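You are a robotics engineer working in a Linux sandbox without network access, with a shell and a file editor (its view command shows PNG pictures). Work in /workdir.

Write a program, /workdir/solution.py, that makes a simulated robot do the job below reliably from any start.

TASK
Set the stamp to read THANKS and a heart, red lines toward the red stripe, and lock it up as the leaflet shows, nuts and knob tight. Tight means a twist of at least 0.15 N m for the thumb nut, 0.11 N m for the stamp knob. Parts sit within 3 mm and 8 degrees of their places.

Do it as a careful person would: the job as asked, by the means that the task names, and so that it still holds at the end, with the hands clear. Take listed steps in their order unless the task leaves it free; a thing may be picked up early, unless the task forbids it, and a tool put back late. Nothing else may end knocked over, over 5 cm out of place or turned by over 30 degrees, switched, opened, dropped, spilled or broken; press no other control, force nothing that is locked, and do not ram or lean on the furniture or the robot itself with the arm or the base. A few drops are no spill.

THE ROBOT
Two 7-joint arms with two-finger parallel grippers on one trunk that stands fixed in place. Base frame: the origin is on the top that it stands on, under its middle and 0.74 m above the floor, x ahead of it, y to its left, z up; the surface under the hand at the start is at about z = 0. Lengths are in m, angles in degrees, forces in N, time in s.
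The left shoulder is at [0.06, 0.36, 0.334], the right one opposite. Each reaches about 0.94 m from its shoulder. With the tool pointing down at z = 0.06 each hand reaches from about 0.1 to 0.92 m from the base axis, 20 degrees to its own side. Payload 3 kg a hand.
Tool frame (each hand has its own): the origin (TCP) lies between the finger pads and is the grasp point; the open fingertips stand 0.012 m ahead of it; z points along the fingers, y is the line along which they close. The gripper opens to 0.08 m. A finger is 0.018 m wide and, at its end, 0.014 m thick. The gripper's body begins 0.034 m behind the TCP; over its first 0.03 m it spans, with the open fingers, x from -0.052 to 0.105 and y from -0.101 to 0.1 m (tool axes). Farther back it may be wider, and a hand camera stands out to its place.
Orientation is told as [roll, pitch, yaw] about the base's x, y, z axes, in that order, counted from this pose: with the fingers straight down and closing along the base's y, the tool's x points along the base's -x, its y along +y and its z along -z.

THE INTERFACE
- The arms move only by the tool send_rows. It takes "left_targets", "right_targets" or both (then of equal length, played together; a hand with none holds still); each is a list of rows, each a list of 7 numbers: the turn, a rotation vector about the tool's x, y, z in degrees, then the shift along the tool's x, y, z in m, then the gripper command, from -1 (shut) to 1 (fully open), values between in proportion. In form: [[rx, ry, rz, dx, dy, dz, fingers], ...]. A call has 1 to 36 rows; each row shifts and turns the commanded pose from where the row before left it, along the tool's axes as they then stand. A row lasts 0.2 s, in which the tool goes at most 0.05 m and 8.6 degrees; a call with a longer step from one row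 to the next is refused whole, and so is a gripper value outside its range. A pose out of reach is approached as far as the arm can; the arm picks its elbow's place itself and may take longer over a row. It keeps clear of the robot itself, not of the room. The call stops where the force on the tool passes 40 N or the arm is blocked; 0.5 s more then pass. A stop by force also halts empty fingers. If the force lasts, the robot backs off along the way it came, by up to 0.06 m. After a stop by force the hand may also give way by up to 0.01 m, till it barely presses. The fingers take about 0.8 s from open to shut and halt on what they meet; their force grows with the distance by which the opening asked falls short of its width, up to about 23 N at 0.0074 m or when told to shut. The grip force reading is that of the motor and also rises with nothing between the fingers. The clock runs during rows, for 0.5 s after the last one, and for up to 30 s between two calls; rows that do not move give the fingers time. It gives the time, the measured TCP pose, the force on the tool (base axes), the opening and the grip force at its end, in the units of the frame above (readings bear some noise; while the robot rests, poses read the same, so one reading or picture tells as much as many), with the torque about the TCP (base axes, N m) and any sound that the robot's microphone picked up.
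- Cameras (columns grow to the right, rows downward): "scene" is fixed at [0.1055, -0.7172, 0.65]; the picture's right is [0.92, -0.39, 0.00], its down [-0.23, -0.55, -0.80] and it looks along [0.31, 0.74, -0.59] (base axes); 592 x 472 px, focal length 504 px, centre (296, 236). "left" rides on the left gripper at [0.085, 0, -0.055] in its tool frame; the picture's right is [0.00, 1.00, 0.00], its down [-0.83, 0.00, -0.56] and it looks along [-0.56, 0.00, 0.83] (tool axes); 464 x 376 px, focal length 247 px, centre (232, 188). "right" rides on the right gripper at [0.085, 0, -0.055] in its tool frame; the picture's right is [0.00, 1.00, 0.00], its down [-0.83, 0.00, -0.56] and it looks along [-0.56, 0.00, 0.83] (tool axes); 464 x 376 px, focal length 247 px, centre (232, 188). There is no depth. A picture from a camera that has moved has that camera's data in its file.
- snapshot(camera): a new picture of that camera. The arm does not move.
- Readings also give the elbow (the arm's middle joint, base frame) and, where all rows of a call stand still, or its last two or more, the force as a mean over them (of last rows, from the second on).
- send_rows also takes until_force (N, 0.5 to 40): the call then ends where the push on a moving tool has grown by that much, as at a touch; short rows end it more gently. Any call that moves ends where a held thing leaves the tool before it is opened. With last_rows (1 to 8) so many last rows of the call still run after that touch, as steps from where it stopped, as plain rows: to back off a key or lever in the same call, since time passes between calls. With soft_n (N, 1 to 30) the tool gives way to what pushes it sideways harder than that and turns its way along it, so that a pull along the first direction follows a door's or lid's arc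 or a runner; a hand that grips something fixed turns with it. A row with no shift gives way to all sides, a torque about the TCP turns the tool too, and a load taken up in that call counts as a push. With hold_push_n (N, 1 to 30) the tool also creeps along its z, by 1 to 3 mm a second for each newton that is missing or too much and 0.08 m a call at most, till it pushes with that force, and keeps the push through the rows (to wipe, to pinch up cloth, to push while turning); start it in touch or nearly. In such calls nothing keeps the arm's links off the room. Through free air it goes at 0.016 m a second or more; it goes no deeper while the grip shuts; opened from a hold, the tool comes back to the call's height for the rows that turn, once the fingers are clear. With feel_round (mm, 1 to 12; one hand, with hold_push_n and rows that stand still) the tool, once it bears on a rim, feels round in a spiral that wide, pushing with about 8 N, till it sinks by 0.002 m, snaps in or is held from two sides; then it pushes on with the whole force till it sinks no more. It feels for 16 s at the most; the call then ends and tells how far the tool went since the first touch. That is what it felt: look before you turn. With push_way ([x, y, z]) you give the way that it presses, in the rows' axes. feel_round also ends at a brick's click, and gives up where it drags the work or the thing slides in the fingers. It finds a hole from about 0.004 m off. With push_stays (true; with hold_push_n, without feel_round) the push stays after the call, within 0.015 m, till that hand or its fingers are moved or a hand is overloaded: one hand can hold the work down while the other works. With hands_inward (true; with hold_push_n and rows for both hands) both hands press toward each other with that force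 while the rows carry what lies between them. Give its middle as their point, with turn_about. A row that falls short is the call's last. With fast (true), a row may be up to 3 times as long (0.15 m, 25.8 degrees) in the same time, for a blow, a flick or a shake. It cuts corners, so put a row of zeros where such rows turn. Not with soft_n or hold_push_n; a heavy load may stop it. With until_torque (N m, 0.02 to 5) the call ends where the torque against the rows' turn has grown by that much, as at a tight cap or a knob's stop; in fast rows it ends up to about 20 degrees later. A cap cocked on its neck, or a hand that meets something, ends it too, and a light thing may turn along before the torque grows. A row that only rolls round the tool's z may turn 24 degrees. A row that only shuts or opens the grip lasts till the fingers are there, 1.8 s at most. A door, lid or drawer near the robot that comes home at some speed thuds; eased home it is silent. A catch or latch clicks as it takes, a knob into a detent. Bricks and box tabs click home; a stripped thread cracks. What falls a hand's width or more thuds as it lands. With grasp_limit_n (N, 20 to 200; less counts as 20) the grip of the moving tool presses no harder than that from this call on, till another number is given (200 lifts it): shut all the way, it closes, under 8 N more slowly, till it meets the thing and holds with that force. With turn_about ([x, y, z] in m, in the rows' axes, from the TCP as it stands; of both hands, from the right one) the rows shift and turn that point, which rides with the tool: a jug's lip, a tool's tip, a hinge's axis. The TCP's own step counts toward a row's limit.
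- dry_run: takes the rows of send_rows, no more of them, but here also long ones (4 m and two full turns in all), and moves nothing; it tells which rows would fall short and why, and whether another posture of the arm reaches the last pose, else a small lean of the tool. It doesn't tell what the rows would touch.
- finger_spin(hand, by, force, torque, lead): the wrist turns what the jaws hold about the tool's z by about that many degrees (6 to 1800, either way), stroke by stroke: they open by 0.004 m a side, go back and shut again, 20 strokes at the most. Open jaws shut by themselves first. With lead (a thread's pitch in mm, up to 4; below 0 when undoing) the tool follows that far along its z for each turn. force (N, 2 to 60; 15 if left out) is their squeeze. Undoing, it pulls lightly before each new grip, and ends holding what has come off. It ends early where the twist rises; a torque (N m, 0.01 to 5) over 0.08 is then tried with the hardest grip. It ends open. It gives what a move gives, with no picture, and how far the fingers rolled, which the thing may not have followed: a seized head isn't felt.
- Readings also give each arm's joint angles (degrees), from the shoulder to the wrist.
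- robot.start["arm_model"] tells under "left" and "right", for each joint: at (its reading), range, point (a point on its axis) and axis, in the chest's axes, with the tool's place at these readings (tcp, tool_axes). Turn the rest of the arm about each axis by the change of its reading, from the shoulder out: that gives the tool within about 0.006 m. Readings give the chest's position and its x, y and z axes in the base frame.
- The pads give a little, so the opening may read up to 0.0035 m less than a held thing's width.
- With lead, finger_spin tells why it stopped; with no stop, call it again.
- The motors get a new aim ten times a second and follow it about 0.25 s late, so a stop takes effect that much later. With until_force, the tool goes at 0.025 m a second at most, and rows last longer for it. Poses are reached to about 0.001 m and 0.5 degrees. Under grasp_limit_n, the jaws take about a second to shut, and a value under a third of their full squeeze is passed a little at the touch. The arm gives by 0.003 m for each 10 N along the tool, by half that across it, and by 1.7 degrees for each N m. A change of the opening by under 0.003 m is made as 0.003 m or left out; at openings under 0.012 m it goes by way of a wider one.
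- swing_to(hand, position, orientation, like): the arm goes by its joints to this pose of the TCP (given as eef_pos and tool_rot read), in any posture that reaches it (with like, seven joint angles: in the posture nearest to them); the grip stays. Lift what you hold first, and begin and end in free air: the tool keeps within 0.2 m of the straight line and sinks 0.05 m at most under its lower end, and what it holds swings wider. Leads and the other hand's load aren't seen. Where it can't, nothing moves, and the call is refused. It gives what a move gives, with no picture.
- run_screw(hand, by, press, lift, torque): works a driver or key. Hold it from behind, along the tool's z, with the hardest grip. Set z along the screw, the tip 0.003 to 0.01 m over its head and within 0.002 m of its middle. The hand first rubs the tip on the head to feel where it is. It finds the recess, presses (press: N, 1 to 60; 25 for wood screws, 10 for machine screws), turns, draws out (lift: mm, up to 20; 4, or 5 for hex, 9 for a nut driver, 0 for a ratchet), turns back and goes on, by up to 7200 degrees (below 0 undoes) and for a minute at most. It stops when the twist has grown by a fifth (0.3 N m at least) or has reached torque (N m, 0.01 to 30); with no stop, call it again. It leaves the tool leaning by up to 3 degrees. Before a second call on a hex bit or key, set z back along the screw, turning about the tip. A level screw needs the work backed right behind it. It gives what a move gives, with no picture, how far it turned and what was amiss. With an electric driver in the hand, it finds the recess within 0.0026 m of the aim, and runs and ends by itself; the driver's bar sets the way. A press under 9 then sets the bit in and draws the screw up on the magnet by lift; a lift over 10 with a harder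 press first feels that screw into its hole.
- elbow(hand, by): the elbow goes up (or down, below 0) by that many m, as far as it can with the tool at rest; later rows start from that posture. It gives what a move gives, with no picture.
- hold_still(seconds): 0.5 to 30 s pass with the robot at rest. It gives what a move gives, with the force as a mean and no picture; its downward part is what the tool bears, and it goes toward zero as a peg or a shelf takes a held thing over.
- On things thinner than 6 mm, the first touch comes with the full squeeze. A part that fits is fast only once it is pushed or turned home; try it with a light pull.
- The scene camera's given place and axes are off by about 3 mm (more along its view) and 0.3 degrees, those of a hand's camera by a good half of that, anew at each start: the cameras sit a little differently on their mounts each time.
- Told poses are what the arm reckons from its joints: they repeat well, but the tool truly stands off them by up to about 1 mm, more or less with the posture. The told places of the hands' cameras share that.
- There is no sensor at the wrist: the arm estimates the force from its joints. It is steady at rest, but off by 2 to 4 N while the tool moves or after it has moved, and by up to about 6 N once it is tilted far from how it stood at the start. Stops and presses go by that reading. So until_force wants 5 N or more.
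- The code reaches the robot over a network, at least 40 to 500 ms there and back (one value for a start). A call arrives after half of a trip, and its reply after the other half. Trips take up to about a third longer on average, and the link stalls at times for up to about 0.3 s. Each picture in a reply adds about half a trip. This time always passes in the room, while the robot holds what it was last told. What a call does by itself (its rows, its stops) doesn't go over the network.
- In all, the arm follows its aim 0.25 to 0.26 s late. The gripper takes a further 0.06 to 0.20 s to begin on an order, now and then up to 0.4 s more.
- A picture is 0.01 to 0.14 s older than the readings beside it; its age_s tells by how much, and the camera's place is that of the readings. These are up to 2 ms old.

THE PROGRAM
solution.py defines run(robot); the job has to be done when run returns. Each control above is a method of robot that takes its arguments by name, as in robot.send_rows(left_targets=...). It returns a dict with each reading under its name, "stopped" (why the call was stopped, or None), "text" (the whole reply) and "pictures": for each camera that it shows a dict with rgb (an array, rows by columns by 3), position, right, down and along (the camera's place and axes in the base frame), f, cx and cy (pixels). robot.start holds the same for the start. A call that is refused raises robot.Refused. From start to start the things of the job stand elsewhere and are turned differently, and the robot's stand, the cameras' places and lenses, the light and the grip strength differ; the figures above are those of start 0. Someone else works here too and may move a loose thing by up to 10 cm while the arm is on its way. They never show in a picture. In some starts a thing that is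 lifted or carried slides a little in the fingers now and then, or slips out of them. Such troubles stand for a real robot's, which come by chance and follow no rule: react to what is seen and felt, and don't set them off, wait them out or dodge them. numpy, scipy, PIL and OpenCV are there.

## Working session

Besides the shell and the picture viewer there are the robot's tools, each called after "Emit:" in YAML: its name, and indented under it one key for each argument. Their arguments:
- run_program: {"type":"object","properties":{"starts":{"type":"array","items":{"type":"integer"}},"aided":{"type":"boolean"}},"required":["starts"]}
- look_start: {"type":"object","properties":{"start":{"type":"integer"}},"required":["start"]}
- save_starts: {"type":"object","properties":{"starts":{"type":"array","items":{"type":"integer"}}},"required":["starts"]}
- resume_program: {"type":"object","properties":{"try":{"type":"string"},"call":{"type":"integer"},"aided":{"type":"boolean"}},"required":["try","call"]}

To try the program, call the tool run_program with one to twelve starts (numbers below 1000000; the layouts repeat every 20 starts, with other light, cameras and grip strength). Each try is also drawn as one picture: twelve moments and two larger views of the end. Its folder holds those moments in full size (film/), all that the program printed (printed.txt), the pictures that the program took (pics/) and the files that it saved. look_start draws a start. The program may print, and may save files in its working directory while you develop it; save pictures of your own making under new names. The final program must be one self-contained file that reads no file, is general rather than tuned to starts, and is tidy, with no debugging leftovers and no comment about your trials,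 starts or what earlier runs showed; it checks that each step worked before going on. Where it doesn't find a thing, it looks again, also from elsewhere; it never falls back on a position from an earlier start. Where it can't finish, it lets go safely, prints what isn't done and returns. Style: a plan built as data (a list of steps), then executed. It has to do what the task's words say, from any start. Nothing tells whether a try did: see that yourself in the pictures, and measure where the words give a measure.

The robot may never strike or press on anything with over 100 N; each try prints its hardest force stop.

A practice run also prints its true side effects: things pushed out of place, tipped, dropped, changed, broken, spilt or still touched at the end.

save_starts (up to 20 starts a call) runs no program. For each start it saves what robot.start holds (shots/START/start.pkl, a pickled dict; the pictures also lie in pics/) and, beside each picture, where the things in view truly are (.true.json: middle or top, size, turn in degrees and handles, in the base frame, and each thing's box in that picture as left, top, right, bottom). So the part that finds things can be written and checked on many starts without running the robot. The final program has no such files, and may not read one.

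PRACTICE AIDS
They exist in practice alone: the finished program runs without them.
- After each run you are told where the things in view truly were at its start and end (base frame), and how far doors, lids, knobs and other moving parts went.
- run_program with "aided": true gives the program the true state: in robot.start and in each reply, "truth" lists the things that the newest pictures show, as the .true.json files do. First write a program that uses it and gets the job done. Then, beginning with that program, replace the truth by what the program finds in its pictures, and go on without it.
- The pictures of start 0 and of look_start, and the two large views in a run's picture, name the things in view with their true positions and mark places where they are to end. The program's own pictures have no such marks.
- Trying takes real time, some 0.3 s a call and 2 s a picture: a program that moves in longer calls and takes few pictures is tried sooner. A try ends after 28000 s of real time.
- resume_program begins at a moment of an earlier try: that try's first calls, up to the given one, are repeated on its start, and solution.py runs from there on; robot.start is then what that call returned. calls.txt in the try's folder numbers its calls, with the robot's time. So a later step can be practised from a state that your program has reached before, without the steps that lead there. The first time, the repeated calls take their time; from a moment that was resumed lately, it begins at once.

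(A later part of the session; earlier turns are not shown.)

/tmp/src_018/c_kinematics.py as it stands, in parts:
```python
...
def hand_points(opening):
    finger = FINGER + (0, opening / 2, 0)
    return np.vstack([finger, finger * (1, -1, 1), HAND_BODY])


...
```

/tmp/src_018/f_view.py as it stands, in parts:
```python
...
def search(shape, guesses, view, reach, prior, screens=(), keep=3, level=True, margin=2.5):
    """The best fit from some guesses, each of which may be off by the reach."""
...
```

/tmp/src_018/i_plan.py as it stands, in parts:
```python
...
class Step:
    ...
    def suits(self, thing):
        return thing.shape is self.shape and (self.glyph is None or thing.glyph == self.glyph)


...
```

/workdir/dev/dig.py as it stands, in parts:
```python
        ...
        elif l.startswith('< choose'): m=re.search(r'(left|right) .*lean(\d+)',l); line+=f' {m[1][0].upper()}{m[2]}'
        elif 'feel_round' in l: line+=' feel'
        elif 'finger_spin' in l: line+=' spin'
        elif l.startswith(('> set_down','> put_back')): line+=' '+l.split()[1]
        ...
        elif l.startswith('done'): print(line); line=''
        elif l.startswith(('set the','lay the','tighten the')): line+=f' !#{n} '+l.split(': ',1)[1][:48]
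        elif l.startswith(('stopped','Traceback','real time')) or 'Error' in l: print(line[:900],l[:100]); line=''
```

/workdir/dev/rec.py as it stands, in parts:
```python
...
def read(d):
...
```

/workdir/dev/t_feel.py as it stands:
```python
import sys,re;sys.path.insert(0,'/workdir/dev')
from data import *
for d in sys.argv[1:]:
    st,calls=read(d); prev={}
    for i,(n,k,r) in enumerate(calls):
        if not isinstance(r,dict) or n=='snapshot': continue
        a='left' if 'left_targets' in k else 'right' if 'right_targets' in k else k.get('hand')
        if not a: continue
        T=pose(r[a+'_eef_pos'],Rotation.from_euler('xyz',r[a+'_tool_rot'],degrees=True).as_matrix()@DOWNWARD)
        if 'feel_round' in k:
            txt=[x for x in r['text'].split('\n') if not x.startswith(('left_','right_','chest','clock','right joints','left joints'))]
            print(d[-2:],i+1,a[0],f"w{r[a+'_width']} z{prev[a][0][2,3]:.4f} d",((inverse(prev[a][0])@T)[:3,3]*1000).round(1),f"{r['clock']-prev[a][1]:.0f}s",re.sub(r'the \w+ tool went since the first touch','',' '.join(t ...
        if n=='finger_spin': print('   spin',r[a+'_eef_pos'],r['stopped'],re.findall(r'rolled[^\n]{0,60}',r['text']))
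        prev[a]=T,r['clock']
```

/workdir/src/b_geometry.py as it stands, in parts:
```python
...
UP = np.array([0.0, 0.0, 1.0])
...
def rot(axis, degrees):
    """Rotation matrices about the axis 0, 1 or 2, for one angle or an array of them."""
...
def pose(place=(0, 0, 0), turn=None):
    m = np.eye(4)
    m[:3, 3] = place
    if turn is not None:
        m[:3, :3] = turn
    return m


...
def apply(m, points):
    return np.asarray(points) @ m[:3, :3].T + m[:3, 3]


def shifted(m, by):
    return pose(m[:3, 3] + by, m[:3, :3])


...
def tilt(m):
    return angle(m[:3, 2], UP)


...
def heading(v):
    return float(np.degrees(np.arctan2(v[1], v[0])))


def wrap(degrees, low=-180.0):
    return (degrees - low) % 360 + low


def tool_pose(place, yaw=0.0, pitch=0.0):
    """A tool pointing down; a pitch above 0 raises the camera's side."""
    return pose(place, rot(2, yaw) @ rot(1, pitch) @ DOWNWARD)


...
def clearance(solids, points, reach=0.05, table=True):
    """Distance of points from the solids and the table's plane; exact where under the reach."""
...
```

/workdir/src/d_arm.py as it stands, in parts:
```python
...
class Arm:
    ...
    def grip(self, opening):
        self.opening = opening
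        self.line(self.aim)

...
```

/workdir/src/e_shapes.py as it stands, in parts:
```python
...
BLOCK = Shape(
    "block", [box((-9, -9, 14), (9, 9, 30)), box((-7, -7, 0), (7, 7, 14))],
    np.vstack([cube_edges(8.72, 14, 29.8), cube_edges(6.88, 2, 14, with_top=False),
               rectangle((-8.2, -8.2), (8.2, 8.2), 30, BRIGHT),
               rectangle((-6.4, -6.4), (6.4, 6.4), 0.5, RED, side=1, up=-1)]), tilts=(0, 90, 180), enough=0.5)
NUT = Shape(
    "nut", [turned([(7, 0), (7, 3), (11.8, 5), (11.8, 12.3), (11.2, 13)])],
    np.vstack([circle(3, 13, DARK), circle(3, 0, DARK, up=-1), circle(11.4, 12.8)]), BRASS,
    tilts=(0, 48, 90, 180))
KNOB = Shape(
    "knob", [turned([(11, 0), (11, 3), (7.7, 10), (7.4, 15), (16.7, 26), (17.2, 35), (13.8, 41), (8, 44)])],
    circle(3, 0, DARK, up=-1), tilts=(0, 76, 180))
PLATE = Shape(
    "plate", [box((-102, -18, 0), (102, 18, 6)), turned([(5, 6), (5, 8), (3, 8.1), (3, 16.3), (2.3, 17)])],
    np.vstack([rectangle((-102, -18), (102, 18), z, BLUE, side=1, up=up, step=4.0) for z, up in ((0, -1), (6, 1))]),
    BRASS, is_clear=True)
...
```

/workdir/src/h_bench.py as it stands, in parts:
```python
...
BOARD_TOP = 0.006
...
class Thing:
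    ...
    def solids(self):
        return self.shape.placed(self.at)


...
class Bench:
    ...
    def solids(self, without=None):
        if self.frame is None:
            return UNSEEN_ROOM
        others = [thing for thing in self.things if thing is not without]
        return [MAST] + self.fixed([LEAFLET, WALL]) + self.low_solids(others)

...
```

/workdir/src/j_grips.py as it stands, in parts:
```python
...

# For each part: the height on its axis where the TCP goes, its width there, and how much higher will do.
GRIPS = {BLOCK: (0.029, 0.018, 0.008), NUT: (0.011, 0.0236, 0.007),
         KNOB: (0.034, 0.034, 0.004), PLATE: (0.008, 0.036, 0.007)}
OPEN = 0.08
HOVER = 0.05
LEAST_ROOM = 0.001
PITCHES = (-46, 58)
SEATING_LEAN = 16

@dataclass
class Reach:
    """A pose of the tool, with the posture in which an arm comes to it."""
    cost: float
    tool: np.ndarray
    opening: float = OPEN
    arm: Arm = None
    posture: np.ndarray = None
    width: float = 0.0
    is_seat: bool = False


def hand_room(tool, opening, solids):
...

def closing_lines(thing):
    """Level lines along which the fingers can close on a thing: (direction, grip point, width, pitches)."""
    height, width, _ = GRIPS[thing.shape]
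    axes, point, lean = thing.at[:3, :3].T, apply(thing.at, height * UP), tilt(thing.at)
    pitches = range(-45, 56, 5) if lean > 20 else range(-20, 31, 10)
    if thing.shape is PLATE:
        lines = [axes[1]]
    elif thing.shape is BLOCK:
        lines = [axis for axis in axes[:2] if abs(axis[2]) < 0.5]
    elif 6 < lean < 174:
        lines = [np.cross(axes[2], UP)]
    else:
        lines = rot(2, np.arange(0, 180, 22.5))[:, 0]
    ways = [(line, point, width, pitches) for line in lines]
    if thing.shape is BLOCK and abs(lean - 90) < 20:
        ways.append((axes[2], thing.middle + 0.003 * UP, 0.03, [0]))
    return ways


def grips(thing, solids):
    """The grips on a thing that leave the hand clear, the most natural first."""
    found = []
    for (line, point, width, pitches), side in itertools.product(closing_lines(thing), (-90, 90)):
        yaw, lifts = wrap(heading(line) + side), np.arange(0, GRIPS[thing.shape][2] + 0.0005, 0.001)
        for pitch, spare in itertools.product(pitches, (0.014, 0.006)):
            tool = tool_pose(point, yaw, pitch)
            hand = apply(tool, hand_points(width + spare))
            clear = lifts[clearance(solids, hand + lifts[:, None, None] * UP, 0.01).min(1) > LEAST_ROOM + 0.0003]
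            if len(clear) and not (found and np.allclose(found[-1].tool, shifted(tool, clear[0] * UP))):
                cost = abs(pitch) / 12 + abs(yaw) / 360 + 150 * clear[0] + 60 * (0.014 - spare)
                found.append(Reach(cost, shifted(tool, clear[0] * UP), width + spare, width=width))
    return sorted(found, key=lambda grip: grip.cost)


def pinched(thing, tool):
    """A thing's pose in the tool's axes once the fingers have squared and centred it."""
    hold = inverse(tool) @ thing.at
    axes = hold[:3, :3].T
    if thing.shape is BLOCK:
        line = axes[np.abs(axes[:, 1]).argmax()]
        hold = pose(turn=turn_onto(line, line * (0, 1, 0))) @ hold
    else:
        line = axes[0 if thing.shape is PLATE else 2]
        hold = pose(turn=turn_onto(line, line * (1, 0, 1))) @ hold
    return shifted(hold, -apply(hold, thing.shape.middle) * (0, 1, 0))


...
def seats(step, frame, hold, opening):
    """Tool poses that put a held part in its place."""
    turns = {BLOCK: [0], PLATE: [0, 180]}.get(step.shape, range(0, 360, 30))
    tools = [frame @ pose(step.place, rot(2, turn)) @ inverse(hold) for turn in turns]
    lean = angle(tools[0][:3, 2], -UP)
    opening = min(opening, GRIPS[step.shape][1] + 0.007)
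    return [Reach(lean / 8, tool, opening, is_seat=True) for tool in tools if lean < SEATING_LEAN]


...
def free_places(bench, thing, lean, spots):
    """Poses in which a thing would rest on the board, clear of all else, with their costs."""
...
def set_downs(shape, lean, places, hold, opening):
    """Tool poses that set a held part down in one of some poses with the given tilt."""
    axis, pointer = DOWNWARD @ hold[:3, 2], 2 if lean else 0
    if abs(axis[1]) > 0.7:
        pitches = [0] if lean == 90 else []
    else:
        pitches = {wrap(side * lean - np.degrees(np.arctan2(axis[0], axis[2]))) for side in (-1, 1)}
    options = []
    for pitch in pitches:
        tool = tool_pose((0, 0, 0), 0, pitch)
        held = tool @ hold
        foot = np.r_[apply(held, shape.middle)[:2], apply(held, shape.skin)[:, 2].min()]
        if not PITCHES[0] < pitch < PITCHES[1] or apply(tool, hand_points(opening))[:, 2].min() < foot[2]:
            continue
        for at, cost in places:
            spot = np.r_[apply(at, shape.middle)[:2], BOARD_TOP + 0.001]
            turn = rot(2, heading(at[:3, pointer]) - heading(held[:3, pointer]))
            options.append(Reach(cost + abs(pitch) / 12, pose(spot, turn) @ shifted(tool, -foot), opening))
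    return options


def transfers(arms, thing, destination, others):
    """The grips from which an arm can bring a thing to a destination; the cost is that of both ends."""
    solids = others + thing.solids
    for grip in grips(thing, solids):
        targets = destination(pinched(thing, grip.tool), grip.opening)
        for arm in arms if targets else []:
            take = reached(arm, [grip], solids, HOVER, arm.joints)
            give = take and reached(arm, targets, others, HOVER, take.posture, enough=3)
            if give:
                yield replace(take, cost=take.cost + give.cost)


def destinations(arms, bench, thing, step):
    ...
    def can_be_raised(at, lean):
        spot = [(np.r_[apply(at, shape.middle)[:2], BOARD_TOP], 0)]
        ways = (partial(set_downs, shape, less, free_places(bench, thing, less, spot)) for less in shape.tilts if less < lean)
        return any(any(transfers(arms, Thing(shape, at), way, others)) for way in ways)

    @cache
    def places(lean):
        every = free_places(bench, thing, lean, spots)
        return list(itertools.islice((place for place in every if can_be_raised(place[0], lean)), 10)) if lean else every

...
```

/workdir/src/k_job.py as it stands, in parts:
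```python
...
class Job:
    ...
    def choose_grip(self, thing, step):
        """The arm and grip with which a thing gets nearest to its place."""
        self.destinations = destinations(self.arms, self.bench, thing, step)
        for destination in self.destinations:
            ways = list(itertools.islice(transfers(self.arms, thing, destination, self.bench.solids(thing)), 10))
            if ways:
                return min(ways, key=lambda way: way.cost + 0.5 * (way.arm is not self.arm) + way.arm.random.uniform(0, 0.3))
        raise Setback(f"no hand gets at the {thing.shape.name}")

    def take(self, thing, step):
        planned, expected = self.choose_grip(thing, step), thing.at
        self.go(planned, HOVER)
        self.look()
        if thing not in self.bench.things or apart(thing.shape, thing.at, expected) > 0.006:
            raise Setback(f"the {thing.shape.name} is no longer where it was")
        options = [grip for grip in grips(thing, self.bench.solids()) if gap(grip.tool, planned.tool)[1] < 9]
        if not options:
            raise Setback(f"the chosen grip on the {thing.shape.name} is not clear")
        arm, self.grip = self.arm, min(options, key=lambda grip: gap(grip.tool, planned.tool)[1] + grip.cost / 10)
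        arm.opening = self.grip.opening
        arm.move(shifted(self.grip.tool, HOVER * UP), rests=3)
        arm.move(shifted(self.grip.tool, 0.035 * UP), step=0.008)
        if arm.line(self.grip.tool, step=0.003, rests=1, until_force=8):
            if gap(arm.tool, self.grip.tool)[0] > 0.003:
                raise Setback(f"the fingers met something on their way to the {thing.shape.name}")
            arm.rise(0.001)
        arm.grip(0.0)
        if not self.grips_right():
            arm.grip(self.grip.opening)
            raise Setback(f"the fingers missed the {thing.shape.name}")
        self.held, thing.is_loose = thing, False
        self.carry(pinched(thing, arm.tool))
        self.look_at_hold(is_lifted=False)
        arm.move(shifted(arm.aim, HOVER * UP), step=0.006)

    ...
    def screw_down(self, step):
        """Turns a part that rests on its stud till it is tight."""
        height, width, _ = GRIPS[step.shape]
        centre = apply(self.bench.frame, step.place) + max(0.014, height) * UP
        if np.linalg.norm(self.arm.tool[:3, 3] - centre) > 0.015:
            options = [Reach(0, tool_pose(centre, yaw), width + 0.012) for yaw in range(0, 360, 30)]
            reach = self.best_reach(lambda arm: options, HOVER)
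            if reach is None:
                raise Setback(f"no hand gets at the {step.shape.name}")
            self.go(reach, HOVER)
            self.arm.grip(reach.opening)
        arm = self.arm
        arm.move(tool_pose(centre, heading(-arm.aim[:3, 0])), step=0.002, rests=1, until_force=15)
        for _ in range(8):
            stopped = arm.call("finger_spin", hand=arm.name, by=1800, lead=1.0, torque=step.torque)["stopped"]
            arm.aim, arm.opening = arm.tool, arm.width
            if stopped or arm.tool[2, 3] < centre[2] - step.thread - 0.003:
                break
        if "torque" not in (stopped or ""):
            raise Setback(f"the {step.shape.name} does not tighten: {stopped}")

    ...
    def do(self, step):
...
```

```bash
cd /workdir && python3 - <<'E'
p='src/j_grips.py'; s=open(p).read()
s=s.replace('''# For each part: the height on its axis where the TCP goes, its width there, and how much higher will do.
GRIPS = {BLOCK: (0.029, 0.018, 0.008), NUT: (0.011, 0.0236, 0.007),
         KNOB: (0.034, 0.034, 0.004), PLATE: (0.008, 0.036, 0.007)}
''','''@dataclass
class Purchase:
    """Where the TCP goes on a part's axis, upright and upside down, its width there, and how much higher will do."""
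    height: float
    inverted: float
    width: float
    lift: float


GRIPS = {BLOCK: Purchase(0.029, 0.016, 0.018, 0.008), NUT: Purchase(0.011, 0.002, 0.0236, 0.007),
         KNOB: Purchase(0.034, 0.028, 0.034, 0.004), PLATE: Purchase(0.008, 0.0, 0.036, 0.007)}
''')
s=s.replace("PITCHES = (-46, 58)","PITCHES = (-46, 62)\nLONGEST_DROP = 0.016")
a=s.index("def closing_lines"); b=s.index("def pinched")
s=s[:a]+'''def closing_lines(thing):
    """Level lines along which the fingers can close on a thing: (direction, grip point, width, pitches)."""
    purchase, axes, lean = GRIPS[thing.shape], thing.at[:3, :3].T, tilt(thing.at)
    point = apply(thing.at, (purchase.inverted if lean > 135 else purchase.height) * UP)
    pitches = range(-45, 56, 5) if lean > 20 else range(-20, 31, 10)
    if thing.shape is PLATE:
        lines = [axes[1]]
    elif thing.shape is BLOCK:
        lines = [axis for axis in axes[:2] if abs(axis[2]) < 0.5]
    elif 6 < lean < 174:
        lines = [np.cross(axes[2], UP)]
    else:
        lines = rot(2, np.arange(0, 180, 22.5))[:, 0]
    ways = [(line, point, purchase.width, pitches) for line in lines]
    if thing.shape is BLOCK and abs(lean - 90) < 20:
        ways.append((axes[2], thing.middle + 0.003 * UP, 0.03, [0]))
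    return ways


def grips(thing, solids, skews=(0,)):
    """The grips on a thing that leave the hand clear, the most natural first.

    Fingers that close askew turn the thing square to them.
    """
    found, lifts = [], np.arange(0, GRIPS[thing.shape].lift + 0.0005, 0.001)
    for (line, point, width, pitches), side, skew in itertools.product(closing_lines(thing), (-90, 90), skews):
        yaw = wrap(heading(line) + side + skew)
        for pitch, spare in itertools.product(pitches, (0.024, 0.016) if skew else (0.014, 0.006)):
            tool = tool_pose(point, yaw, pitch)
            hand = apply(tool, hand_points(width + spare))
            clear = lifts[clearance(solids, hand + lifts[:, None, None] * UP, 0.01).min(1) > LEAST_ROOM + 0.0003]
            if len(clear) and not (found and np.allclose(found[-1].tool, shifted(tool, clear[0] * UP))):
                cost = abs(pitch) / 12 + abs(yaw) / 360 + abs(skew) / 10 + 150 * clear[0] + 60 * max(0, 0.014 - spare)
                found.append(Reach(cost, shifted(tool, clear[0] * UP), width + spare, width=width, skew=skew))
    return sorted(found, key=lambda grip: grip.cost)


'''+s[b:]
s=s.replace("""    width: float = 0.0
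    is_seat""","""    width: float = 0.0
    skew: float = 0.0
    is_seat""")
s=s.replace("GRIPS[step.shape][1] + 0.007","GRIPS[step.shape].width + 0.007")
s=s.replace('''        if not PITCHES[0] < pitch < PITCHES[1] or apply(tool, hand_points(opening))[:, 2].min() < foot[2]:
            continue
        for at, cost in places:
            spot = np.r_[apply(at, shape.middle)[:2], BOARD_TOP + 0.001]
''','''        drop = max(0.0, foot[2] + 0.0005 - apply(tool, hand_points(opening))[:, 2].min())
        if not PITCHES[0] < pitch < PITCHES[1] or drop > (LONGEST_DROP if lean else 0.001):
            continue
        for at, cost in places:
            spot = np.r_[apply(at, shape.middle)[:2], BOARD_TOP + 0.001 + drop]
''')
s=s.replace("options.append(Reach(cost + abs(pitch) / 12, pose(spot, turn)","options.append(Reach(cost + abs(pitch) / 12 + 300 * drop, pose(spot, turn)")
s=s.replace("def transfers(arms, thing, destination, others):","def transfers(arms, thing, destination, others, skews=(0,)):")
s=s.replace("    for grip in grips(thing, solids):\n        targets","    for grip in grips(thing, solids, skews):\n        targets")
s=s.replace("can_be_raised(place[0], lean)), 10))","can_be_raised(place[0], lean)), 6))")
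open(p,'w').write(s)
p='src/k_job.py'; s=open(p).read()
s=s.replace('''        for destination in self.destinations:
            ways = list(itertools.islice(transfers(self.arms, thing, destination, self.bench.solids(thing)), 10))
''','''        for skews, destination in itertools.product([(0,), (-15, 15), (-30, 30)], self.destinations):
            ways = list(itertools.islice(transfers(self.arms, thing, destination, self.bench.solids(thing), skews), 10))
''')
s=s.replace("for grip in grips(thing, self.bench.solids()) if","for grip in grips(thing, self.bench.solids(), [planned.skew]) if")
s=s.replace('''        height, width, _ = GRIPS[step.shape]
        centre = apply(self.bench.frame, step.place) + max(0.014, height) * UP
''','''        purchase = GRIPS[step.shape]
        centre = apply(self.bench.frame, step.place) + max(0.014, purchase.height) * UP
''').replace("tool_pose(centre, yaw), width + 0.012","tool_pose(centre, yaw), purchase.width + 0.012")
open(p,'w').write(s)
E
export OMP_NUM_THREADS=1; (python3 dev/t_plan3.py 1 b90,b90,b180,k76,n48,n180 0 1 2 > /tmp/a 2>&1 &  python3 dev/t_plan3.py 2 b90,b90,k76,k180,n90 7 8 9 >/tmp/b 2>&1; wait); cat /tmp/a /tmp/b | grep '180\|FAIL\|LOOP\|Error\|7 b90\|9 b90'; python3 dev/build.py dev/x_log.py
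```

```text
0 b180 [ 0.03 -0.16]  l35>55(t90,4s) r30>60(t0,1s) l0>0(t0,0s)
0 n180 [-0.21 -0.1 ]  r30>60(t90,12s) r0>42(t48,3s) r40>8(t0,0s)
2 b180 [0.09 0.05]  r30>60(t90,8s) l30>60(t0,1s) l10>10(t0,0s)
2 k76 [ 0.29 -0.16]  FAIL
2 n180 [ 0.07 -0.1 ]  r30>60(t90,18s) l0>42(t48,4s) l35>13(t0,0s)
7 b90 [-0.14  0.06]  r0>0(t90,11s) r30>60(t0,1s) r0>0(t0,0s)
7 b90 [ 0.04 -0.13]  l0>0(t90,6s) l30>60(t0,1s) l0>0(t0,0s)
7 k180 [ 0.19 -0.08]  FAIL
8 k180 [0.08 0.06]  FAIL
9 b90 [-0.28 -0.16]  l20>20(t90,4s) r30>60(t0,1s) r10>10(t0,0s)
9 b90 [-0.03  0.08]  r20>20(t90,9s) l50>40(t0,1s) r0>0(t0,0s)
9 k180 [-0.06 -0.12]  FAIL
```

```bash
cd /workdir && python3 - <<'E'
p='src/j_grips.py'; s=open(p).read()
a=s.index("    @cache\n    def places"); 
s=s[:a]+'''    @cache
    def places(lean, is_choosy):
        every = free_places(bench, thing, lean, spots)
        return list(itertools.islice((place for place in every if can_be_raised(place[0], lean)), 6)) if is_choosy else every

    def to_board(lean, is_choosy, hold, opening):
        return set_downs(shape, lean, places(lean, is_choosy), hold, opening)

    def to_place(hold, opening):
        is_known = step.suits(thing) and (thing.sharpness or not step.glyph)
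        return seats(step, bench.frame, hold, opening) if is_known else []

    leans = sorted({min(lean, 90) for lean in shape.tilts if lean})
    return [to_place, partial(to_board, 0, False)] + [
        partial(to_board, lean, is_choosy) for is_choosy in (True, False) for lean in leans]
'''
open(p,'w').write(s)
p='dev/dig.py'; s=open(p).read()
s=s.replace("('set the','lay the','tighten the')","('set the','lay the','tighten the','looking round','clearing')")
s=s.replace("        elif 'feel_round' in l: line+=' feel'","        elif 'feel_round' in l: line+=' feel'+re.search(r\"feel_round': (\\d)\",l)[1]\n        elif l.startswith('< shows_in') and 'False' in l: line+=f' ?#{n}'")
s=s.replace("line+=' spin'","line+=' s'")
open(p,'w').write(s)
E
python3 dev/build.py dev/x_log.py
```

```text
(no output)
```

Emit:
run_program:
  starts: [0,1,2,3,5,7,8,9,13,14]
  aided: true

```text
start 0: the program ran to its end; ended at 1225 s after 408 calls; force stops 0; side effects: none; picture: runs/019_start0/film.png
truly, at the start (base frame, m): letter k block middle [0.409, 0.352, 0.021], turned -124.0 degrees; heart block middle [0.293, 0.149, 0.021], turned 91.0 degrees; letter a block middle [0.244, 0.28, 0.021], turned -72.0 degrees; letter s block middle [0.287, 0.031, 0.021], turned 21.0 degrees; letter t block middle [0.491, 0.211, 0.021], turned 7.0 degrees; letter n block middle [0.322, 0.367, 0.021], turned -148.0 degrees; letter h block middle [0.393, 0.267, 0.021], turned 133.0 degrees; locking plate middle [0.422, -0.222, 0.021], turned -117.0 degrees; thumb nut middle [0.353, -0.09, 0.013], turned 102.0 degrees; thumb nut middle [0.501, -0.27, 0.013], turned 41.0 degrees; stamp knob middle [0.327, -0.352, 0.021], turned -38.0 degrees; stamp leaflet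 middle [0.643, 0.01, 0.133], turned -90.0 degrees; letter r block middle [0.318, 0.315, 0.021], turned 0.0 degrees; letter e block middle [0.458, 0.191, 0.021], turned -90.0 degrees; stamp frame middle [0.403, 0.01, 0.029], turned -90.0 degrees; stamp parts board middle [0.373, 0.01, 0.008], turned -90.0 degrees
truly, at the end (base frame, m): letter k block middle [0.403, -0.011, 0.021], turned -90.0 degrees; heart block middle [0.403, -0.053, 0.021], turned -90.0 degrees; letter a block middle [0.403, 0.031, 0.021], turned -89.0 degrees; letter s block middle [0.403, -0.032, 0.021], turned -90.0 degrees; letter t block middle [0.403, 0.073, 0.021], turned -90.0 degrees; letter n block middle [0.403, 0.01, 0.021], turned -89.0 degrees; letter h block middle [0.403, 0.052, 0.021], turned -89.0 degrees; locking plate middle [0.404, 0.011, 0.044], turned -90.0 degrees; thumb nut middle [0.402, 0.098, 0.049], turned 81.0 degrees; thumb nut middle [0.404, -0.078, 0.049], turned 24.0 degrees; stamp knob middle [0.404, 0.011, 0.066], turned 160.0 degrees; teal stitched napkin middle [0.336, 0.602, 0.001], its own corners [[0.468, 0.48, 0.001], [0.459, 0.724, 0.002], [0.213, 0.718, 0.001], [0.221, 0.474, 0.003]], 100% lying open; letter r block middle [0.318, 0.315, 0.021], turned 0.0 degrees

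start 1: the program ran to its end; ended at 1117 s after 356 calls; force stops 0; side effects: none; picture: runs/019_start1/film.png
truly, at the start (base frame, m): letter k block middle [0.288, 0.146, 0.021], turned -100.0 degrees; heart block middle [0.26, 0.02, 0.021], turned 122.0 degrees; letter a block middle [0.328, 0.404, 0.015], turned -180.0 degrees; letter s block middle [0.192, -0.013, 0.021], turned -11.0 degrees; letter t block middle [0.313, 0.235, 0.021], turned 60.0 degrees; letter n block middle [0.297, 0.024, 0.021], turned 18.0 degrees; letter h block middle [0.183, 0.05, 0.021], turned -63.0 degrees; locking plate middle [0.372, -0.225, 0.02], turned -89.0 degrees; thumb nut middle [0.447, -0.248, 0.013], turned -129.0 degrees; thumb nut middle [0.299, -0.189, 0.013], turned -179.0 degrees; stamp knob middle [0.312, -0.313, 0.021], turned 132.0 degrees; stamp leaflet middle [0.593, 0.01, 0.133], turned -90.0 degrees; letter e block middle [0.408, 0.191, 0.021], turned -90.0 degrees; letter r block middle [0.268, 0.315, 0.021], turned 0.0 degrees
truly, at the end (base frame, m): letter k block middle [0.352, -0.011, 0.021], turned -90.0 degrees; heart block middle [0.353, -0.053, 0.021], turned -90.0 degrees; letter a block middle [0.352, 0.032, 0.021], turned -90.0 degrees; letter s block middle [0.352, -0.032, 0.021], turned -90.0 degrees; letter t block middle [0.352, 0.073, 0.021], turned -90.0 degrees; letter n block middle [0.352, 0.01, 0.021], turned -90.0 degrees; letter h block middle [0.352, 0.052, 0.021], turned -90.0 degrees; locking plate middle [0.353, 0.01, 0.044], turned -90.0 degrees; thumb nut middle [0.352, -0.078, 0.049], turned -160.0 degrees; thumb nut middle [0.353, 0.098, 0.049], turned 160.0 degrees; stamp knob middle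 [0.353, 0.01, 0.066], turned -151.0 degrees; teal stitched napkin middle [0.286, 0.602, 0.001], its own corners [[0.418, 0.48, 0.001], [0.409, 0.724, 0.002], [0.163, 0.718, 0.001], [0.171, 0.474, 0.003]], 100% lying open

start 2: the program ran to its end; ended at 1221 s after 405 calls; force stops 0; side effects: none; picture: runs/019_start2/film.png
truly, at the start (base frame, m): letter k block middle [0.33, 0.317, 0.021], turned -47.0 degrees; heart block middle [0.3, 0.072, 0.021], turned 146.0 degrees; letter a block middle [0.247, -0.001, 0.021], turned -106.0 degrees; letter s block middle [0.28, -0.094, 0.021], turned -133.0 degrees; letter t block middle [0.441, -0.01, 0.021], turned 131.0 degrees; letter n block middle [0.385, 0.276, 0.021], turned 7.0 degrees; letter h block middle [0.199, 0.199, 0.021], turned 69.0 degrees; locking plate middle [0.295, -0.282, 0.014], turned 14.0 degrees; thumb nut middle [0.291, -0.17, 0.013], turned 108.0 degrees; thumb nut middle [0.481, -0.339, 0.013], turned -65.0 degrees; stamp knob middle [0.26, -0.439, 0.015], turned -133.0 degrees; letter e block middle [0.408, 0.141, 0.021], turned -90.0 degrees; stamp leaflet middle [0.602, -0.04, 0.133], turned -90.0 degrees; letter r block middle [0.268, 0.265, 0.021], turned 0.0 degrees; stamp frame middle [0.353, -0.04, 0.029], turned -90.0 degrees; stamp parts board middle [0.323, -0.04, 0.008], turned -90.0 degrees
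truly, at the end (base frame, m): letter k block middle [0.352, -0.058, 0.021], turned -90.0 degrees; heart block middle [0.352, -0.101, 0.021], turned -90.0 degrees; letter a block middle [0.352, -0.017, 0.021], turned -90.0 degrees; letter s block middle [0.352, -0.079, 0.021], turned -90.0 degrees; letter t block middle [0.352, 0.025, 0.021], turned -90.0 degrees; letter n block middle [0.352, -0.037, 0.021], turned -90.0 degrees; letter h block middle [0.352, 0.005, 0.021], turned -90.0 degrees; locking plate middle [0.352, -0.037, 0.044], turned -90.0 degrees; thumb nut middle [0.353, 0.05, 0.049], turned 93.0 degrees; thumb nut middle [0.352, -0.126, 0.049], turned -85.0 degrees; stamp knob middle [0.352, -0.037, 0.066], turned 113.0 degrees; teal stitched napkin middle [0.286, 0.552, 0.001], its own corners [[0.418, 0.43, 0.001], [0.409, 0.674, 0.002], [0.163, 0.668, 0.001], [0.171, 0.424, 0.003]], 100% lying open

start 3: the program ran to its end; ended at 1152 s after 392 calls; force stops 0; side effects: none; picture: runs/019_start3/film.png
truly, at the start (base frame, m): letter k block middle [0.172, 0.142, 0.021], turned 4.0 degrees; heart block middle [0.302, 0.243, 0.021], turned -107.0 degrees; letter a block middle [0.201, 0.073, 0.021], turned 176.0 degrees; letter s block middle [0.256, 0.056, 0.021], turned 119.0 degrees; letter t block middle [0.407, -0.045, 0.021], turned 71.0 degrees; letter n block middle [0.323, 0.186, 0.021], turned 131.0 degrees; letter h block middle [0.248, 0.114, 0.021], turned -38.0 degrees; locking plate middle [0.377, -0.294, 0.02], turned -112.0 degrees; thumb nut middle [0.332, -0.434, 0.007], turned -148.0 degrees; thumb nut middle [0.292, -0.171, 0.013], turned 39.0 degrees; stamp knob middle [0.281, -0.343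, 0.021], turned -151.0 degrees; stamp leaflet middle [0.593, -0.04, 0.133], turned -90.0 degrees; letter e block middle [0.408, 0.141, 0.021], turned -90.0 degrees; stamp frame middle [0.353, -0.04, 0.029], turned -90.0 degrees; stamp parts board middle [0.323, -0.04, 0.008], turned -90.0 degrees; letter r block middle [0.268, 0.265, 0.021], turned 0.0 degrees
truly, at the end (base frame, m): letter k block middle [0.352, -0.06, 0.021], turned -90.0 degrees; heart block middle [0.352, -0.102, 0.021], turned -90.0 degrees; letter a block middle [0.352, -0.018, 0.021], turned -90.0 degrees; letter s block middle [0.352, -0.081, 0.021], turned -90.0 degrees; letter t block middle [0.352, 0.024, 0.021], turned -90.0 degrees; letter n block middle [0.352, -0.039, 0.021], turned -90.0 degrees; letter h block middle [0.352, 0.003, 0.021], turned -90.0 degrees; locking plate middle [0.352, -0.04, 0.044], turned -90.0 degrees; thumb nut middle [0.352, -0.127, 0.049], turned -179.0 degrees; thumb nut middle [0.352, 0.049, 0.049], turned 26.0 degrees; stamp knob middle [0.352, -0.04, 0.066], turned 114.0 degrees; teal stitched napkin middle [0.286, 0.552, 0.001], its own corners [[0.418, 0.43, 0.001], [0.409, 0.674, 0.002], [0.162, 0.668, 0.001], [0.171, 0.424, 0.003]], 100% lying open

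start 5: the program ran to its end; ended at 520 s after 288 calls; force stops 0; side effects: none; picture: runs/019_start5/film.png
truly, at the start (base frame, m): letter k block middle [0.25, 0.315, 0.021], turned -178.0 degrees; heart block middle [0.426, 0.343, 0.021], turned -17.0 degrees; letter a block middle [0.333, 0.255, 0.021], turned 62.0 degrees; letter s block middle [0.251, 0.036, 0.021], turned 145.0 degrees; letter t block middle [0.436, 0.231, 0.021], turned 5.0 degrees; letter n block middle [0.34, -0.012, 0.021], turned 0.0 degrees; letter h block middle [0.254, 0.22, 0.021], turned 103.0 degrees; locking plate middle [0.33, -0.15, 0.014], turned 1.0 degrees; thumb nut middle [0.382, -0.283, 0.013], turned 10.0 degrees; thumb nut middle [0.539, -0.249, 0.011], turned -86.0 degrees; stamp knob middle [0.343, -0.078, 0.021], turned 137.0 degrees; stamp leaflet middle [0.643, 0.01, 0.133], turned -90.0 degrees; stamp frame middle [0.403, 0.01, 0.029], turned -90.0 degrees; letter r block middle [0.318, 0.315, 0.021], turned 0.0 degrees; stamp parts board middle [0.373, 0.01, 0.008], turned -90.0 degrees; letter e block middle [0.458, 0.191, 0.021], turned -90.0 degrees
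truly, at the end (base frame, m): letter k block middle [0.25, 0.315, 0.021], turned -178.0 degrees; heart block middle [0.426, 0.343, 0.021], turned -17.0 degrees; letter a block middle [0.403, 0.031, 0.021], turned -90.0 degrees; letter s block middle [0.251, 0.036, 0.021], turned 145.0 degrees; letter t block middle [0.403, 0.073, 0.021], turned -90.0 degrees; letter n block middle [0.403, 0.01, 0.021], turned -90.0 degrees; letter h block middle [0.403, 0.052, 0.021], turned -90.0 degrees; locking plate middle [0.33, -0.15, 0.014], turned 1.0 degrees; thumb nut middle [0.382, -0.283, 0.013], turned 10.0 degrees; thumb nut middle [0.539, -0.249, 0.011], turned -86.0 degrees; stamp knob middle [0.343, -0.078, 0.021], turned 137.0 degrees; teal stitched napkin middle [0.336, 0.602, 0.001], its own corners [[0.468, 0.48, 0.001], [0.459, 0.724, 0.002], [0.212, 0.718, 0.001], [0.221, 0.474, 0.003]], 100% lying open; letter r block middle [0.318, 0.315, 0.021], turned 0.0 degrees

start 7: the program ran to its end; ended at 1034 s after 342 calls; force stops 0; side effects: none; picture: runs/019_start7/film.png
truly, at the start (base frame, m): letter k block middle [0.357, 0.338, 0.021], turned 106.0 degrees; heart block middle [0.314, 0.279, 0.021], turned 158.0 degrees; letter a block middle [0.269, 0.124, 0.021], turned -133.0 degrees; letter s block middle [0.192, -0.043, 0.021], turned -6.0 degrees; letter t block middle [0.446, 0.152, 0.021], turned 157.0 degrees; letter n block middle [0.244, 0.082, 0.021], turned -66.0 degrees; letter h block middle [0.303, -0.016, 0.021], turned 69.0 degrees; locking plate middle [0.398, -0.235, 0.024], turned -90.0 degrees; thumb nut middle [0.35, -0.355, 0.013], turned 136.0 degrees; thumb nut middle [0.307, -0.32, 0.013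], turned -86.0 degrees; stamp knob middle [0.341, -0.237, 0.021], turned -87.0 degrees; stamp leaflet middle [0.593, 0.01, 0.133], turned -90.0 degrees; letter e block middle [0.408, 0.191, 0.021], turned -90.0 degrees; stamp frame middle [0.353, 0.01, 0.029], turned -90.0 degrees; stamp parts board middle [0.323, 0.01, 0.008], turned -90.0 degrees; letter r block middle [0.268, 0.315, 0.021], turned 0.0 degrees
truly, at the end (base frame, m): letter k block middle [0.351, -0.01, 0.021], turned -90.0 degrees; heart block middle [0.351, -0.052, 0.021], turned -90.0 degrees; letter a block middle [0.351, 0.033, 0.021], turned -90.0 degrees; letter s block middle [0.351, -0.031, 0.021], turned -90.0 degrees; letter t block middle [0.351, 0.075, 0.021], turned -90.0 degrees; letter n block middle [0.351, 0.012, 0.021], turned -90.0 degrees; letter h block middle [0.351, 0.054, 0.021], turned -90.0 degrees; locking plate middle [0.352, 0.011, 0.044], turned -90.0 degrees; thumb nut middle [0.352, -0.077, 0.049], turned 114.0 degrees; thumb nut middle [0.352, 0.099, 0.049], turned -167.0 degrees; stamp knob middle [0.352, 0.011, 0.066], turned 99.0 degrees; teal stitched napkin middle [0.286, 0.602, 0.001], its own corners [[0.418, 0.48, 0.001], [0.409, 0.724, 0.002], [0.163, 0.718, 0.001], [0.171, 0.474, 0.003]], 100% lying open

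start 8: the program ran to its end; ended at 643 s after 377 calls; force stops 0; side effects: none; picture: runs/019_start8/film.png
truly, at the start (base frame, m): letter k block middle [0.271, 0.277, 0.021], turned -46.0 degrees; heart block middle [0.237, 0.346, 0.021], turned -96.0 degrees; letter a block middle [0.245, 0.417, 0.021], turned -100.0 degrees; letter s block middle [0.219, 0.105, 0.021], turned 74.0 degrees; letter t block middle [0.472, 0.212, 0.021], turned -76.0 degrees; letter n block middle [0.281, 0.314, 0.021], turned 0.0 degrees; letter h block middle [0.253, 0.194, 0.021], turned 134.0 degrees; locking plate middle [0.405, -0.279, 0.012], turned -179.0 degrees; thumb nut middle [0.49, -0.125, 0.013], turned 20.0 degrees; thumb nut middle [0.398, -0.209, 0.013], turned 144.0 degrees; stamp knob middle [0.501, -0.18, 0.021], turned 130.0 degrees; stamp leaflet middle [0.643, 0.11, 0.133], turned -90.0 degrees; letter r block middle [0.318, 0.415, 0.021], turned 0.0 degrees; letter e block middle [0.458, 0.291, 0.021], turned -90.0 degrees; stamp frame middle [0.403, 0.11, 0.029], turned -90.0 degrees; stamp parts board middle [0.373, 0.11, 0.008], turned -90.0 degrees
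truly, at the end (base frame, m): letter k block middle [0.404, 0.089, 0.021], turned -90.0 degrees; heart block middle [0.252, 0.28, 0.021], turned -120.0 degrees; letter a block middle [0.404, 0.131, 0.021], turned -90.0 degrees; letter s block middle [0.404, 0.067, 0.021], turned -90.0 degrees; letter t block middle [0.404, 0.173, 0.021], turned -90.0 degrees; letter n block middle [0.404, 0.109, 0.021], turned -90.0 degrees; letter h block middle [0.403, 0.152, 0.021], turned -90.0 degrees; locking plate middle [0.405, -0.279, 0.012], turned -179.0 degrees; thumb nut middle [0.49, -0.125, 0.013], turned 20.0 degrees; thumb nut middle [0.398, -0.209, 0.013], turned 144.0 degrees; stamp knob middle [0.501, -0.18, 0.021], turned 130.0 degrees; teal stitched napkin middle [0.336, 0.702, 0.001], its own corners [[0.468, 0.58, 0.001], [0.459, 0.824, 0.002], [0.212, 0.818, 0.001], [0.221, 0.574, 0.003]], 100% lying open; letter r block middle [0.318, 0.415, 0.021], turned 0.0 degrees

start 9: the program ran to its end; ended at 1534 s after 465 calls; force stops 0; side effects: none; picture: runs/019_start9/film.png
truly, at the start (base frame, m): letter k block middle [0.368, 0.518, 0.009], turned 33.0 degrees; heart block middle [0.333, 0.528, 0.009], turned 130.0 degrees; letter a block middle [0.461, 0.426, 0.021], turned 47.0 degrees; letter s block middle [0.454, 0.5, 0.015], turned -144.0 degrees; letter t block middle [0.477, 0.176, 0.021], turned -77.0 degrees; letter n block middle [0.258, 0.163, 0.021], turned 51.0 degrees; letter h block middle [0.27, 0.037, 0.021], turned -11.0 degrees; locking plate middle [0.323, -0.126, 0.014], turned -4.0 degrees; thumb nut middle [0.328, 0.005, 0.013], turned -118.0 degrees; thumb nut middle [0.377, -0.275, 0.01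], turned -53.0 degrees; stamp knob middle [0.507, -0.208, 0.021], turned -137.0 degrees; stamp leaflet middle [0.643, 0.11, 0.133], turned -90.0 degrees; letter r block middle [0.318, 0.415, 0.021], turned 0.0 degrees; letter e block middle [0.458, 0.291, 0.021], turned -90.0 degrees; stamp frame middle [0.403, 0.11, 0.029], turned -90.0 degrees; stamp parts board middle [0.373, 0.11, 0.008], turned -90.0 degrees
truly, at the end (base frame, m): letter k block middle [0.403, 0.089, 0.021], turned -90.0 degrees; heart block middle [0.402, 0.047, 0.021], turned -90.0 degrees; letter a block middle [0.403, 0.131, 0.021], turned -90.0 degrees; letter s block middle [0.402, 0.068, 0.021], turned -90.0 degrees; letter t block middle [0.403, 0.173, 0.021], turned -90.0 degrees; letter n block middle [0.403, 0.11, 0.021], turned -90.0 degrees; letter h block middle [0.403, 0.152, 0.021], turned -90.0 degrees; locking plate middle [0.403, 0.11, 0.044], turned -90.0 degrees; thumb nut middle [0.403, 0.198, 0.049], turned 140.0 degrees; thumb nut middle [0.402, 0.022, 0.049], turned 3.0 degrees; stamp knob middle [0.403, 0.11, 0.066], turned 156.0 degrees; teal stitched napkin middle [0.336, 0.702, 0.001], its own corners [[0.468, 0.58, 0.001], [0.459, 0.824, 0.002], [0.213, 0.818, 0.001], [0.221, 0.574, 0.003]], 100% lying open; letter r block middle [0.318, 0.415, 0.021], turned 0.0 degrees

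start 13: the program ran to its end; ended at 1150 s after 381 calls; force stops 0; side effects: none; picture: runs/019_start13/film.png
truly, at the start (base frame, m): letter k block middle [0.358, 0.354, 0.015], turned -78.0 degrees; heart block middle [0.284, 0.072, 0.021], turned -11.0 degrees; letter a block middle [0.398, 0.283, 0.021], turned 79.0 degrees; letter s block middle [0.293, -0.004, 0.021], turned -158.0 degrees; letter t block middle [0.323, 0.086, 0.021], turned -159.0 degrees; letter n block middle [0.3, 0.191, 0.021], turned -54.0 degrees; letter h block middle [0.205, 0.026, 0.021], turned 84.0 degrees; locking plate middle [0.413, -0.391, 0.014], turned 31.0 degrees; thumb nut middle [0.297, -0.297, 0.013], turned -170.0 degrees; thumb nut middle [0.432, -0.294, 0.013], turned 19.0 degrees; stamp knob middle [0.28, -0.182, 0.021], turned 178.0 degrees; stamp leaflet middle [0.601, -0.024, 0.133], turned -90.0 degrees; letter e block middle [0.408, 0.141, 0.021], turned -90.0 degrees; letter r block middle [0.268, 0.265, 0.021], turned 0.0 degrees; stamp frame middle [0.353, -0.04, 0.029], turned -90.0 degrees; stamp parts board middle [0.323, -0.04, 0.008], turned -90.0 degrees
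truly, at the end (base frame, m): letter k block middle [0.353, -0.06, 0.021], turned -90.0 degrees; heart block middle [0.352, -0.102, 0.021], turned -90.0 degrees; letter a block middle [0.353, -0.018, 0.021], turned -90.0 degrees; letter s block middle [0.352, -0.081, 0.021], turned -91.0 degrees; letter t block middle [0.353, 0.024, 0.021], turned -90.0 degrees; letter n block middle [0.353, -0.039, 0.021], turned -90.0 degrees; letter h block middle [0.353, 0.003, 0.021], turned -90.0 degrees; locking plate middle [0.352, -0.039, 0.044], turned 90.0 degrees; thumb nut middle [0.353, 0.049, 0.049], turned 169.0 degrees; thumb nut middle [0.352, -0.127, 0.049], turned -8.0 degrees; stamp knob middle [0.352, -0.039, 0.066], turned -63.0 degrees; teal stitched napkin middle [0.286, 0.552, 0.001], its own corners [[0.418, 0.43, 0.001], [0.409, 0.674, 0.002], [0.163, 0.668, 0.001], [0.171, 0.424, 0.003]], 100% lying open

start 14: the program ran to its end; ended at 1148 s after 374 calls; force stops 0; side effects: none; picture: runs/019_start14/film.png
truly, at the start (base frame, m): letter k block middle [0.437, 0.385, 0.021], turned 151.0 degrees; heart block middle [0.421, 0.476, 0.009], turned 158.0 degrees; letter a block middle [0.307, 0.403, 0.021], turned 179.0 degrees; letter s block middle [0.342, 0.091, 0.021], turned -139.0 degrees; letter t block middle [0.48, -0.067, 0.021], turned 13.0 degrees; letter n block middle [0.239, 0.016, 0.021], turned 82.0 degrees; letter h block middle [0.276, 0.054, 0.021], turned -102.0 degrees; locking plate middle [0.449, -0.23, 0.024], turned -91.0 degrees; thumb nut middle [0.346, -0.12, 0.013], turned -136.0 degrees; thumb nut middle [0.336, -0.333, 0.007], turned -88.0 degrees; stamp knob middle [0.389, -0.295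, 0.021], turned -68.0 degrees; letter e block middle [0.458, 0.241, 0.021], turned -90.0 degrees; stamp leaflet middle [0.643, 0.06, 0.133], turned -90.0 degrees; letter r block middle [0.318, 0.365, 0.021], turned 0.0 degrees; stamp frame middle [0.403, 0.06, 0.029], turned -90.0 degrees; stamp parts board middle [0.373, 0.06, 0.008], turned -90.0 degrees
truly, at the end (base frame, m): letter k block middle [0.403, 0.039, 0.021], turned -90.0 degrees; heart block middle [0.402, -0.003, 0.021], turned -90.0 degrees; letter a block middle [0.403, 0.081, 0.021], turned -90.0 degrees; letter s block middle [0.403, 0.018, 0.021], turned -90.0 degrees; letter t block middle [0.403, 0.123, 0.021], turned -90.0 degrees; letter n block middle [0.403, 0.06, 0.021], turned -90.0 degrees; letter h block middle [0.402, 0.102, 0.021], turned -91.0 degrees; locking plate middle [0.402, 0.061, 0.044], turned -90.0 degrees; thumb nut middle [0.403, 0.148, 0.049], turned -157.0 degrees; thumb nut middle [0.403, -0.028, 0.049], turned -168.0 degrees; stamp knob middle [0.402, 0.061, 0.066], turned 88.0 degrees; teal stitched napkin middle [0.336, 0.652, 0.001], its own corners [[0.468, 0.53, 0.001], [0.459, 0.774, 0.002], [0.212, 0.768, 0.001], [0.221, 0.524, 0.003]], 100% lying open; letter r block middle [0.318, 0.365, 0.021], turned 0.0 degrees
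```

```bash
cd /workdir && ls runs | tail -30 && wc -l src/* && python3 dev/dig.py runs/019_start5 runs/019_start8 | cut -c1-260 | tail -120
```

```text
014_start16
015_start9
016_start20
016_start21
016_start22
016_start24
016_start25
016_start28
016_start29
016_start31
016_start34
016_start37
016_start38
016_start39
017_start0
017_start16
018_start0
018_start16
018_start4
018_start7
019_start0
019_start1
019_start13
019_start14
019_start2
019_start3
019_start5
019_start7
019_start8
019_start9
   18 src/a_head.py
  152 src/b_geometry.py
  104 src/c_kinematics.py
  226 src/d_arm.py
  163 src/e_shapes.py
  210 src/f_view.py
   62 src/g_labels.py
  283 src/h_bench.py
   27 src/i_plan.py
  235 src/j_grips.py
  377 src/k_job.py
 1857 total
== runs/019_start5
#29 t63 T block: L0
#54 t103 H block: R0
#79 t149 A block: R0
#103 t195 N block: R0
#126 t235 K block: R10 !#136 the fingers met something on their way to the bl R10 !#145 the fingers met something on their way to the bl R10 !#155 the fingers met something on their way to the bl R10 !#165 the fingers met something on their way to the bl R10 !
 real time 680.9896907806396 cpu 120.720091194
== runs/019_start8
#31 t70 T block: R0
#56 t111 H block: R0 [#65 s0.76 -2,-0,2 3d] feel4
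#80 t153 A block: L10 !#87 the block is no longer where it was L0 REF REF REF REF
#121 t226 N block: R10 set_down R0
#169 t315 K block: R0
#192 t351 S block: R0 [#209 s0.78 -2,0,2 0d] feel4
#216 t394 heart block: R20 !#226 the fingers met something on their way to the bl R30 set_down R10 !#254 the fingers met something on their way to the bl R10 !#263 the fingers met something on their way to the bl R10 !#272 the fingers met something on their wa
 real time 826.2801010608673 cpu 117.248697172
```

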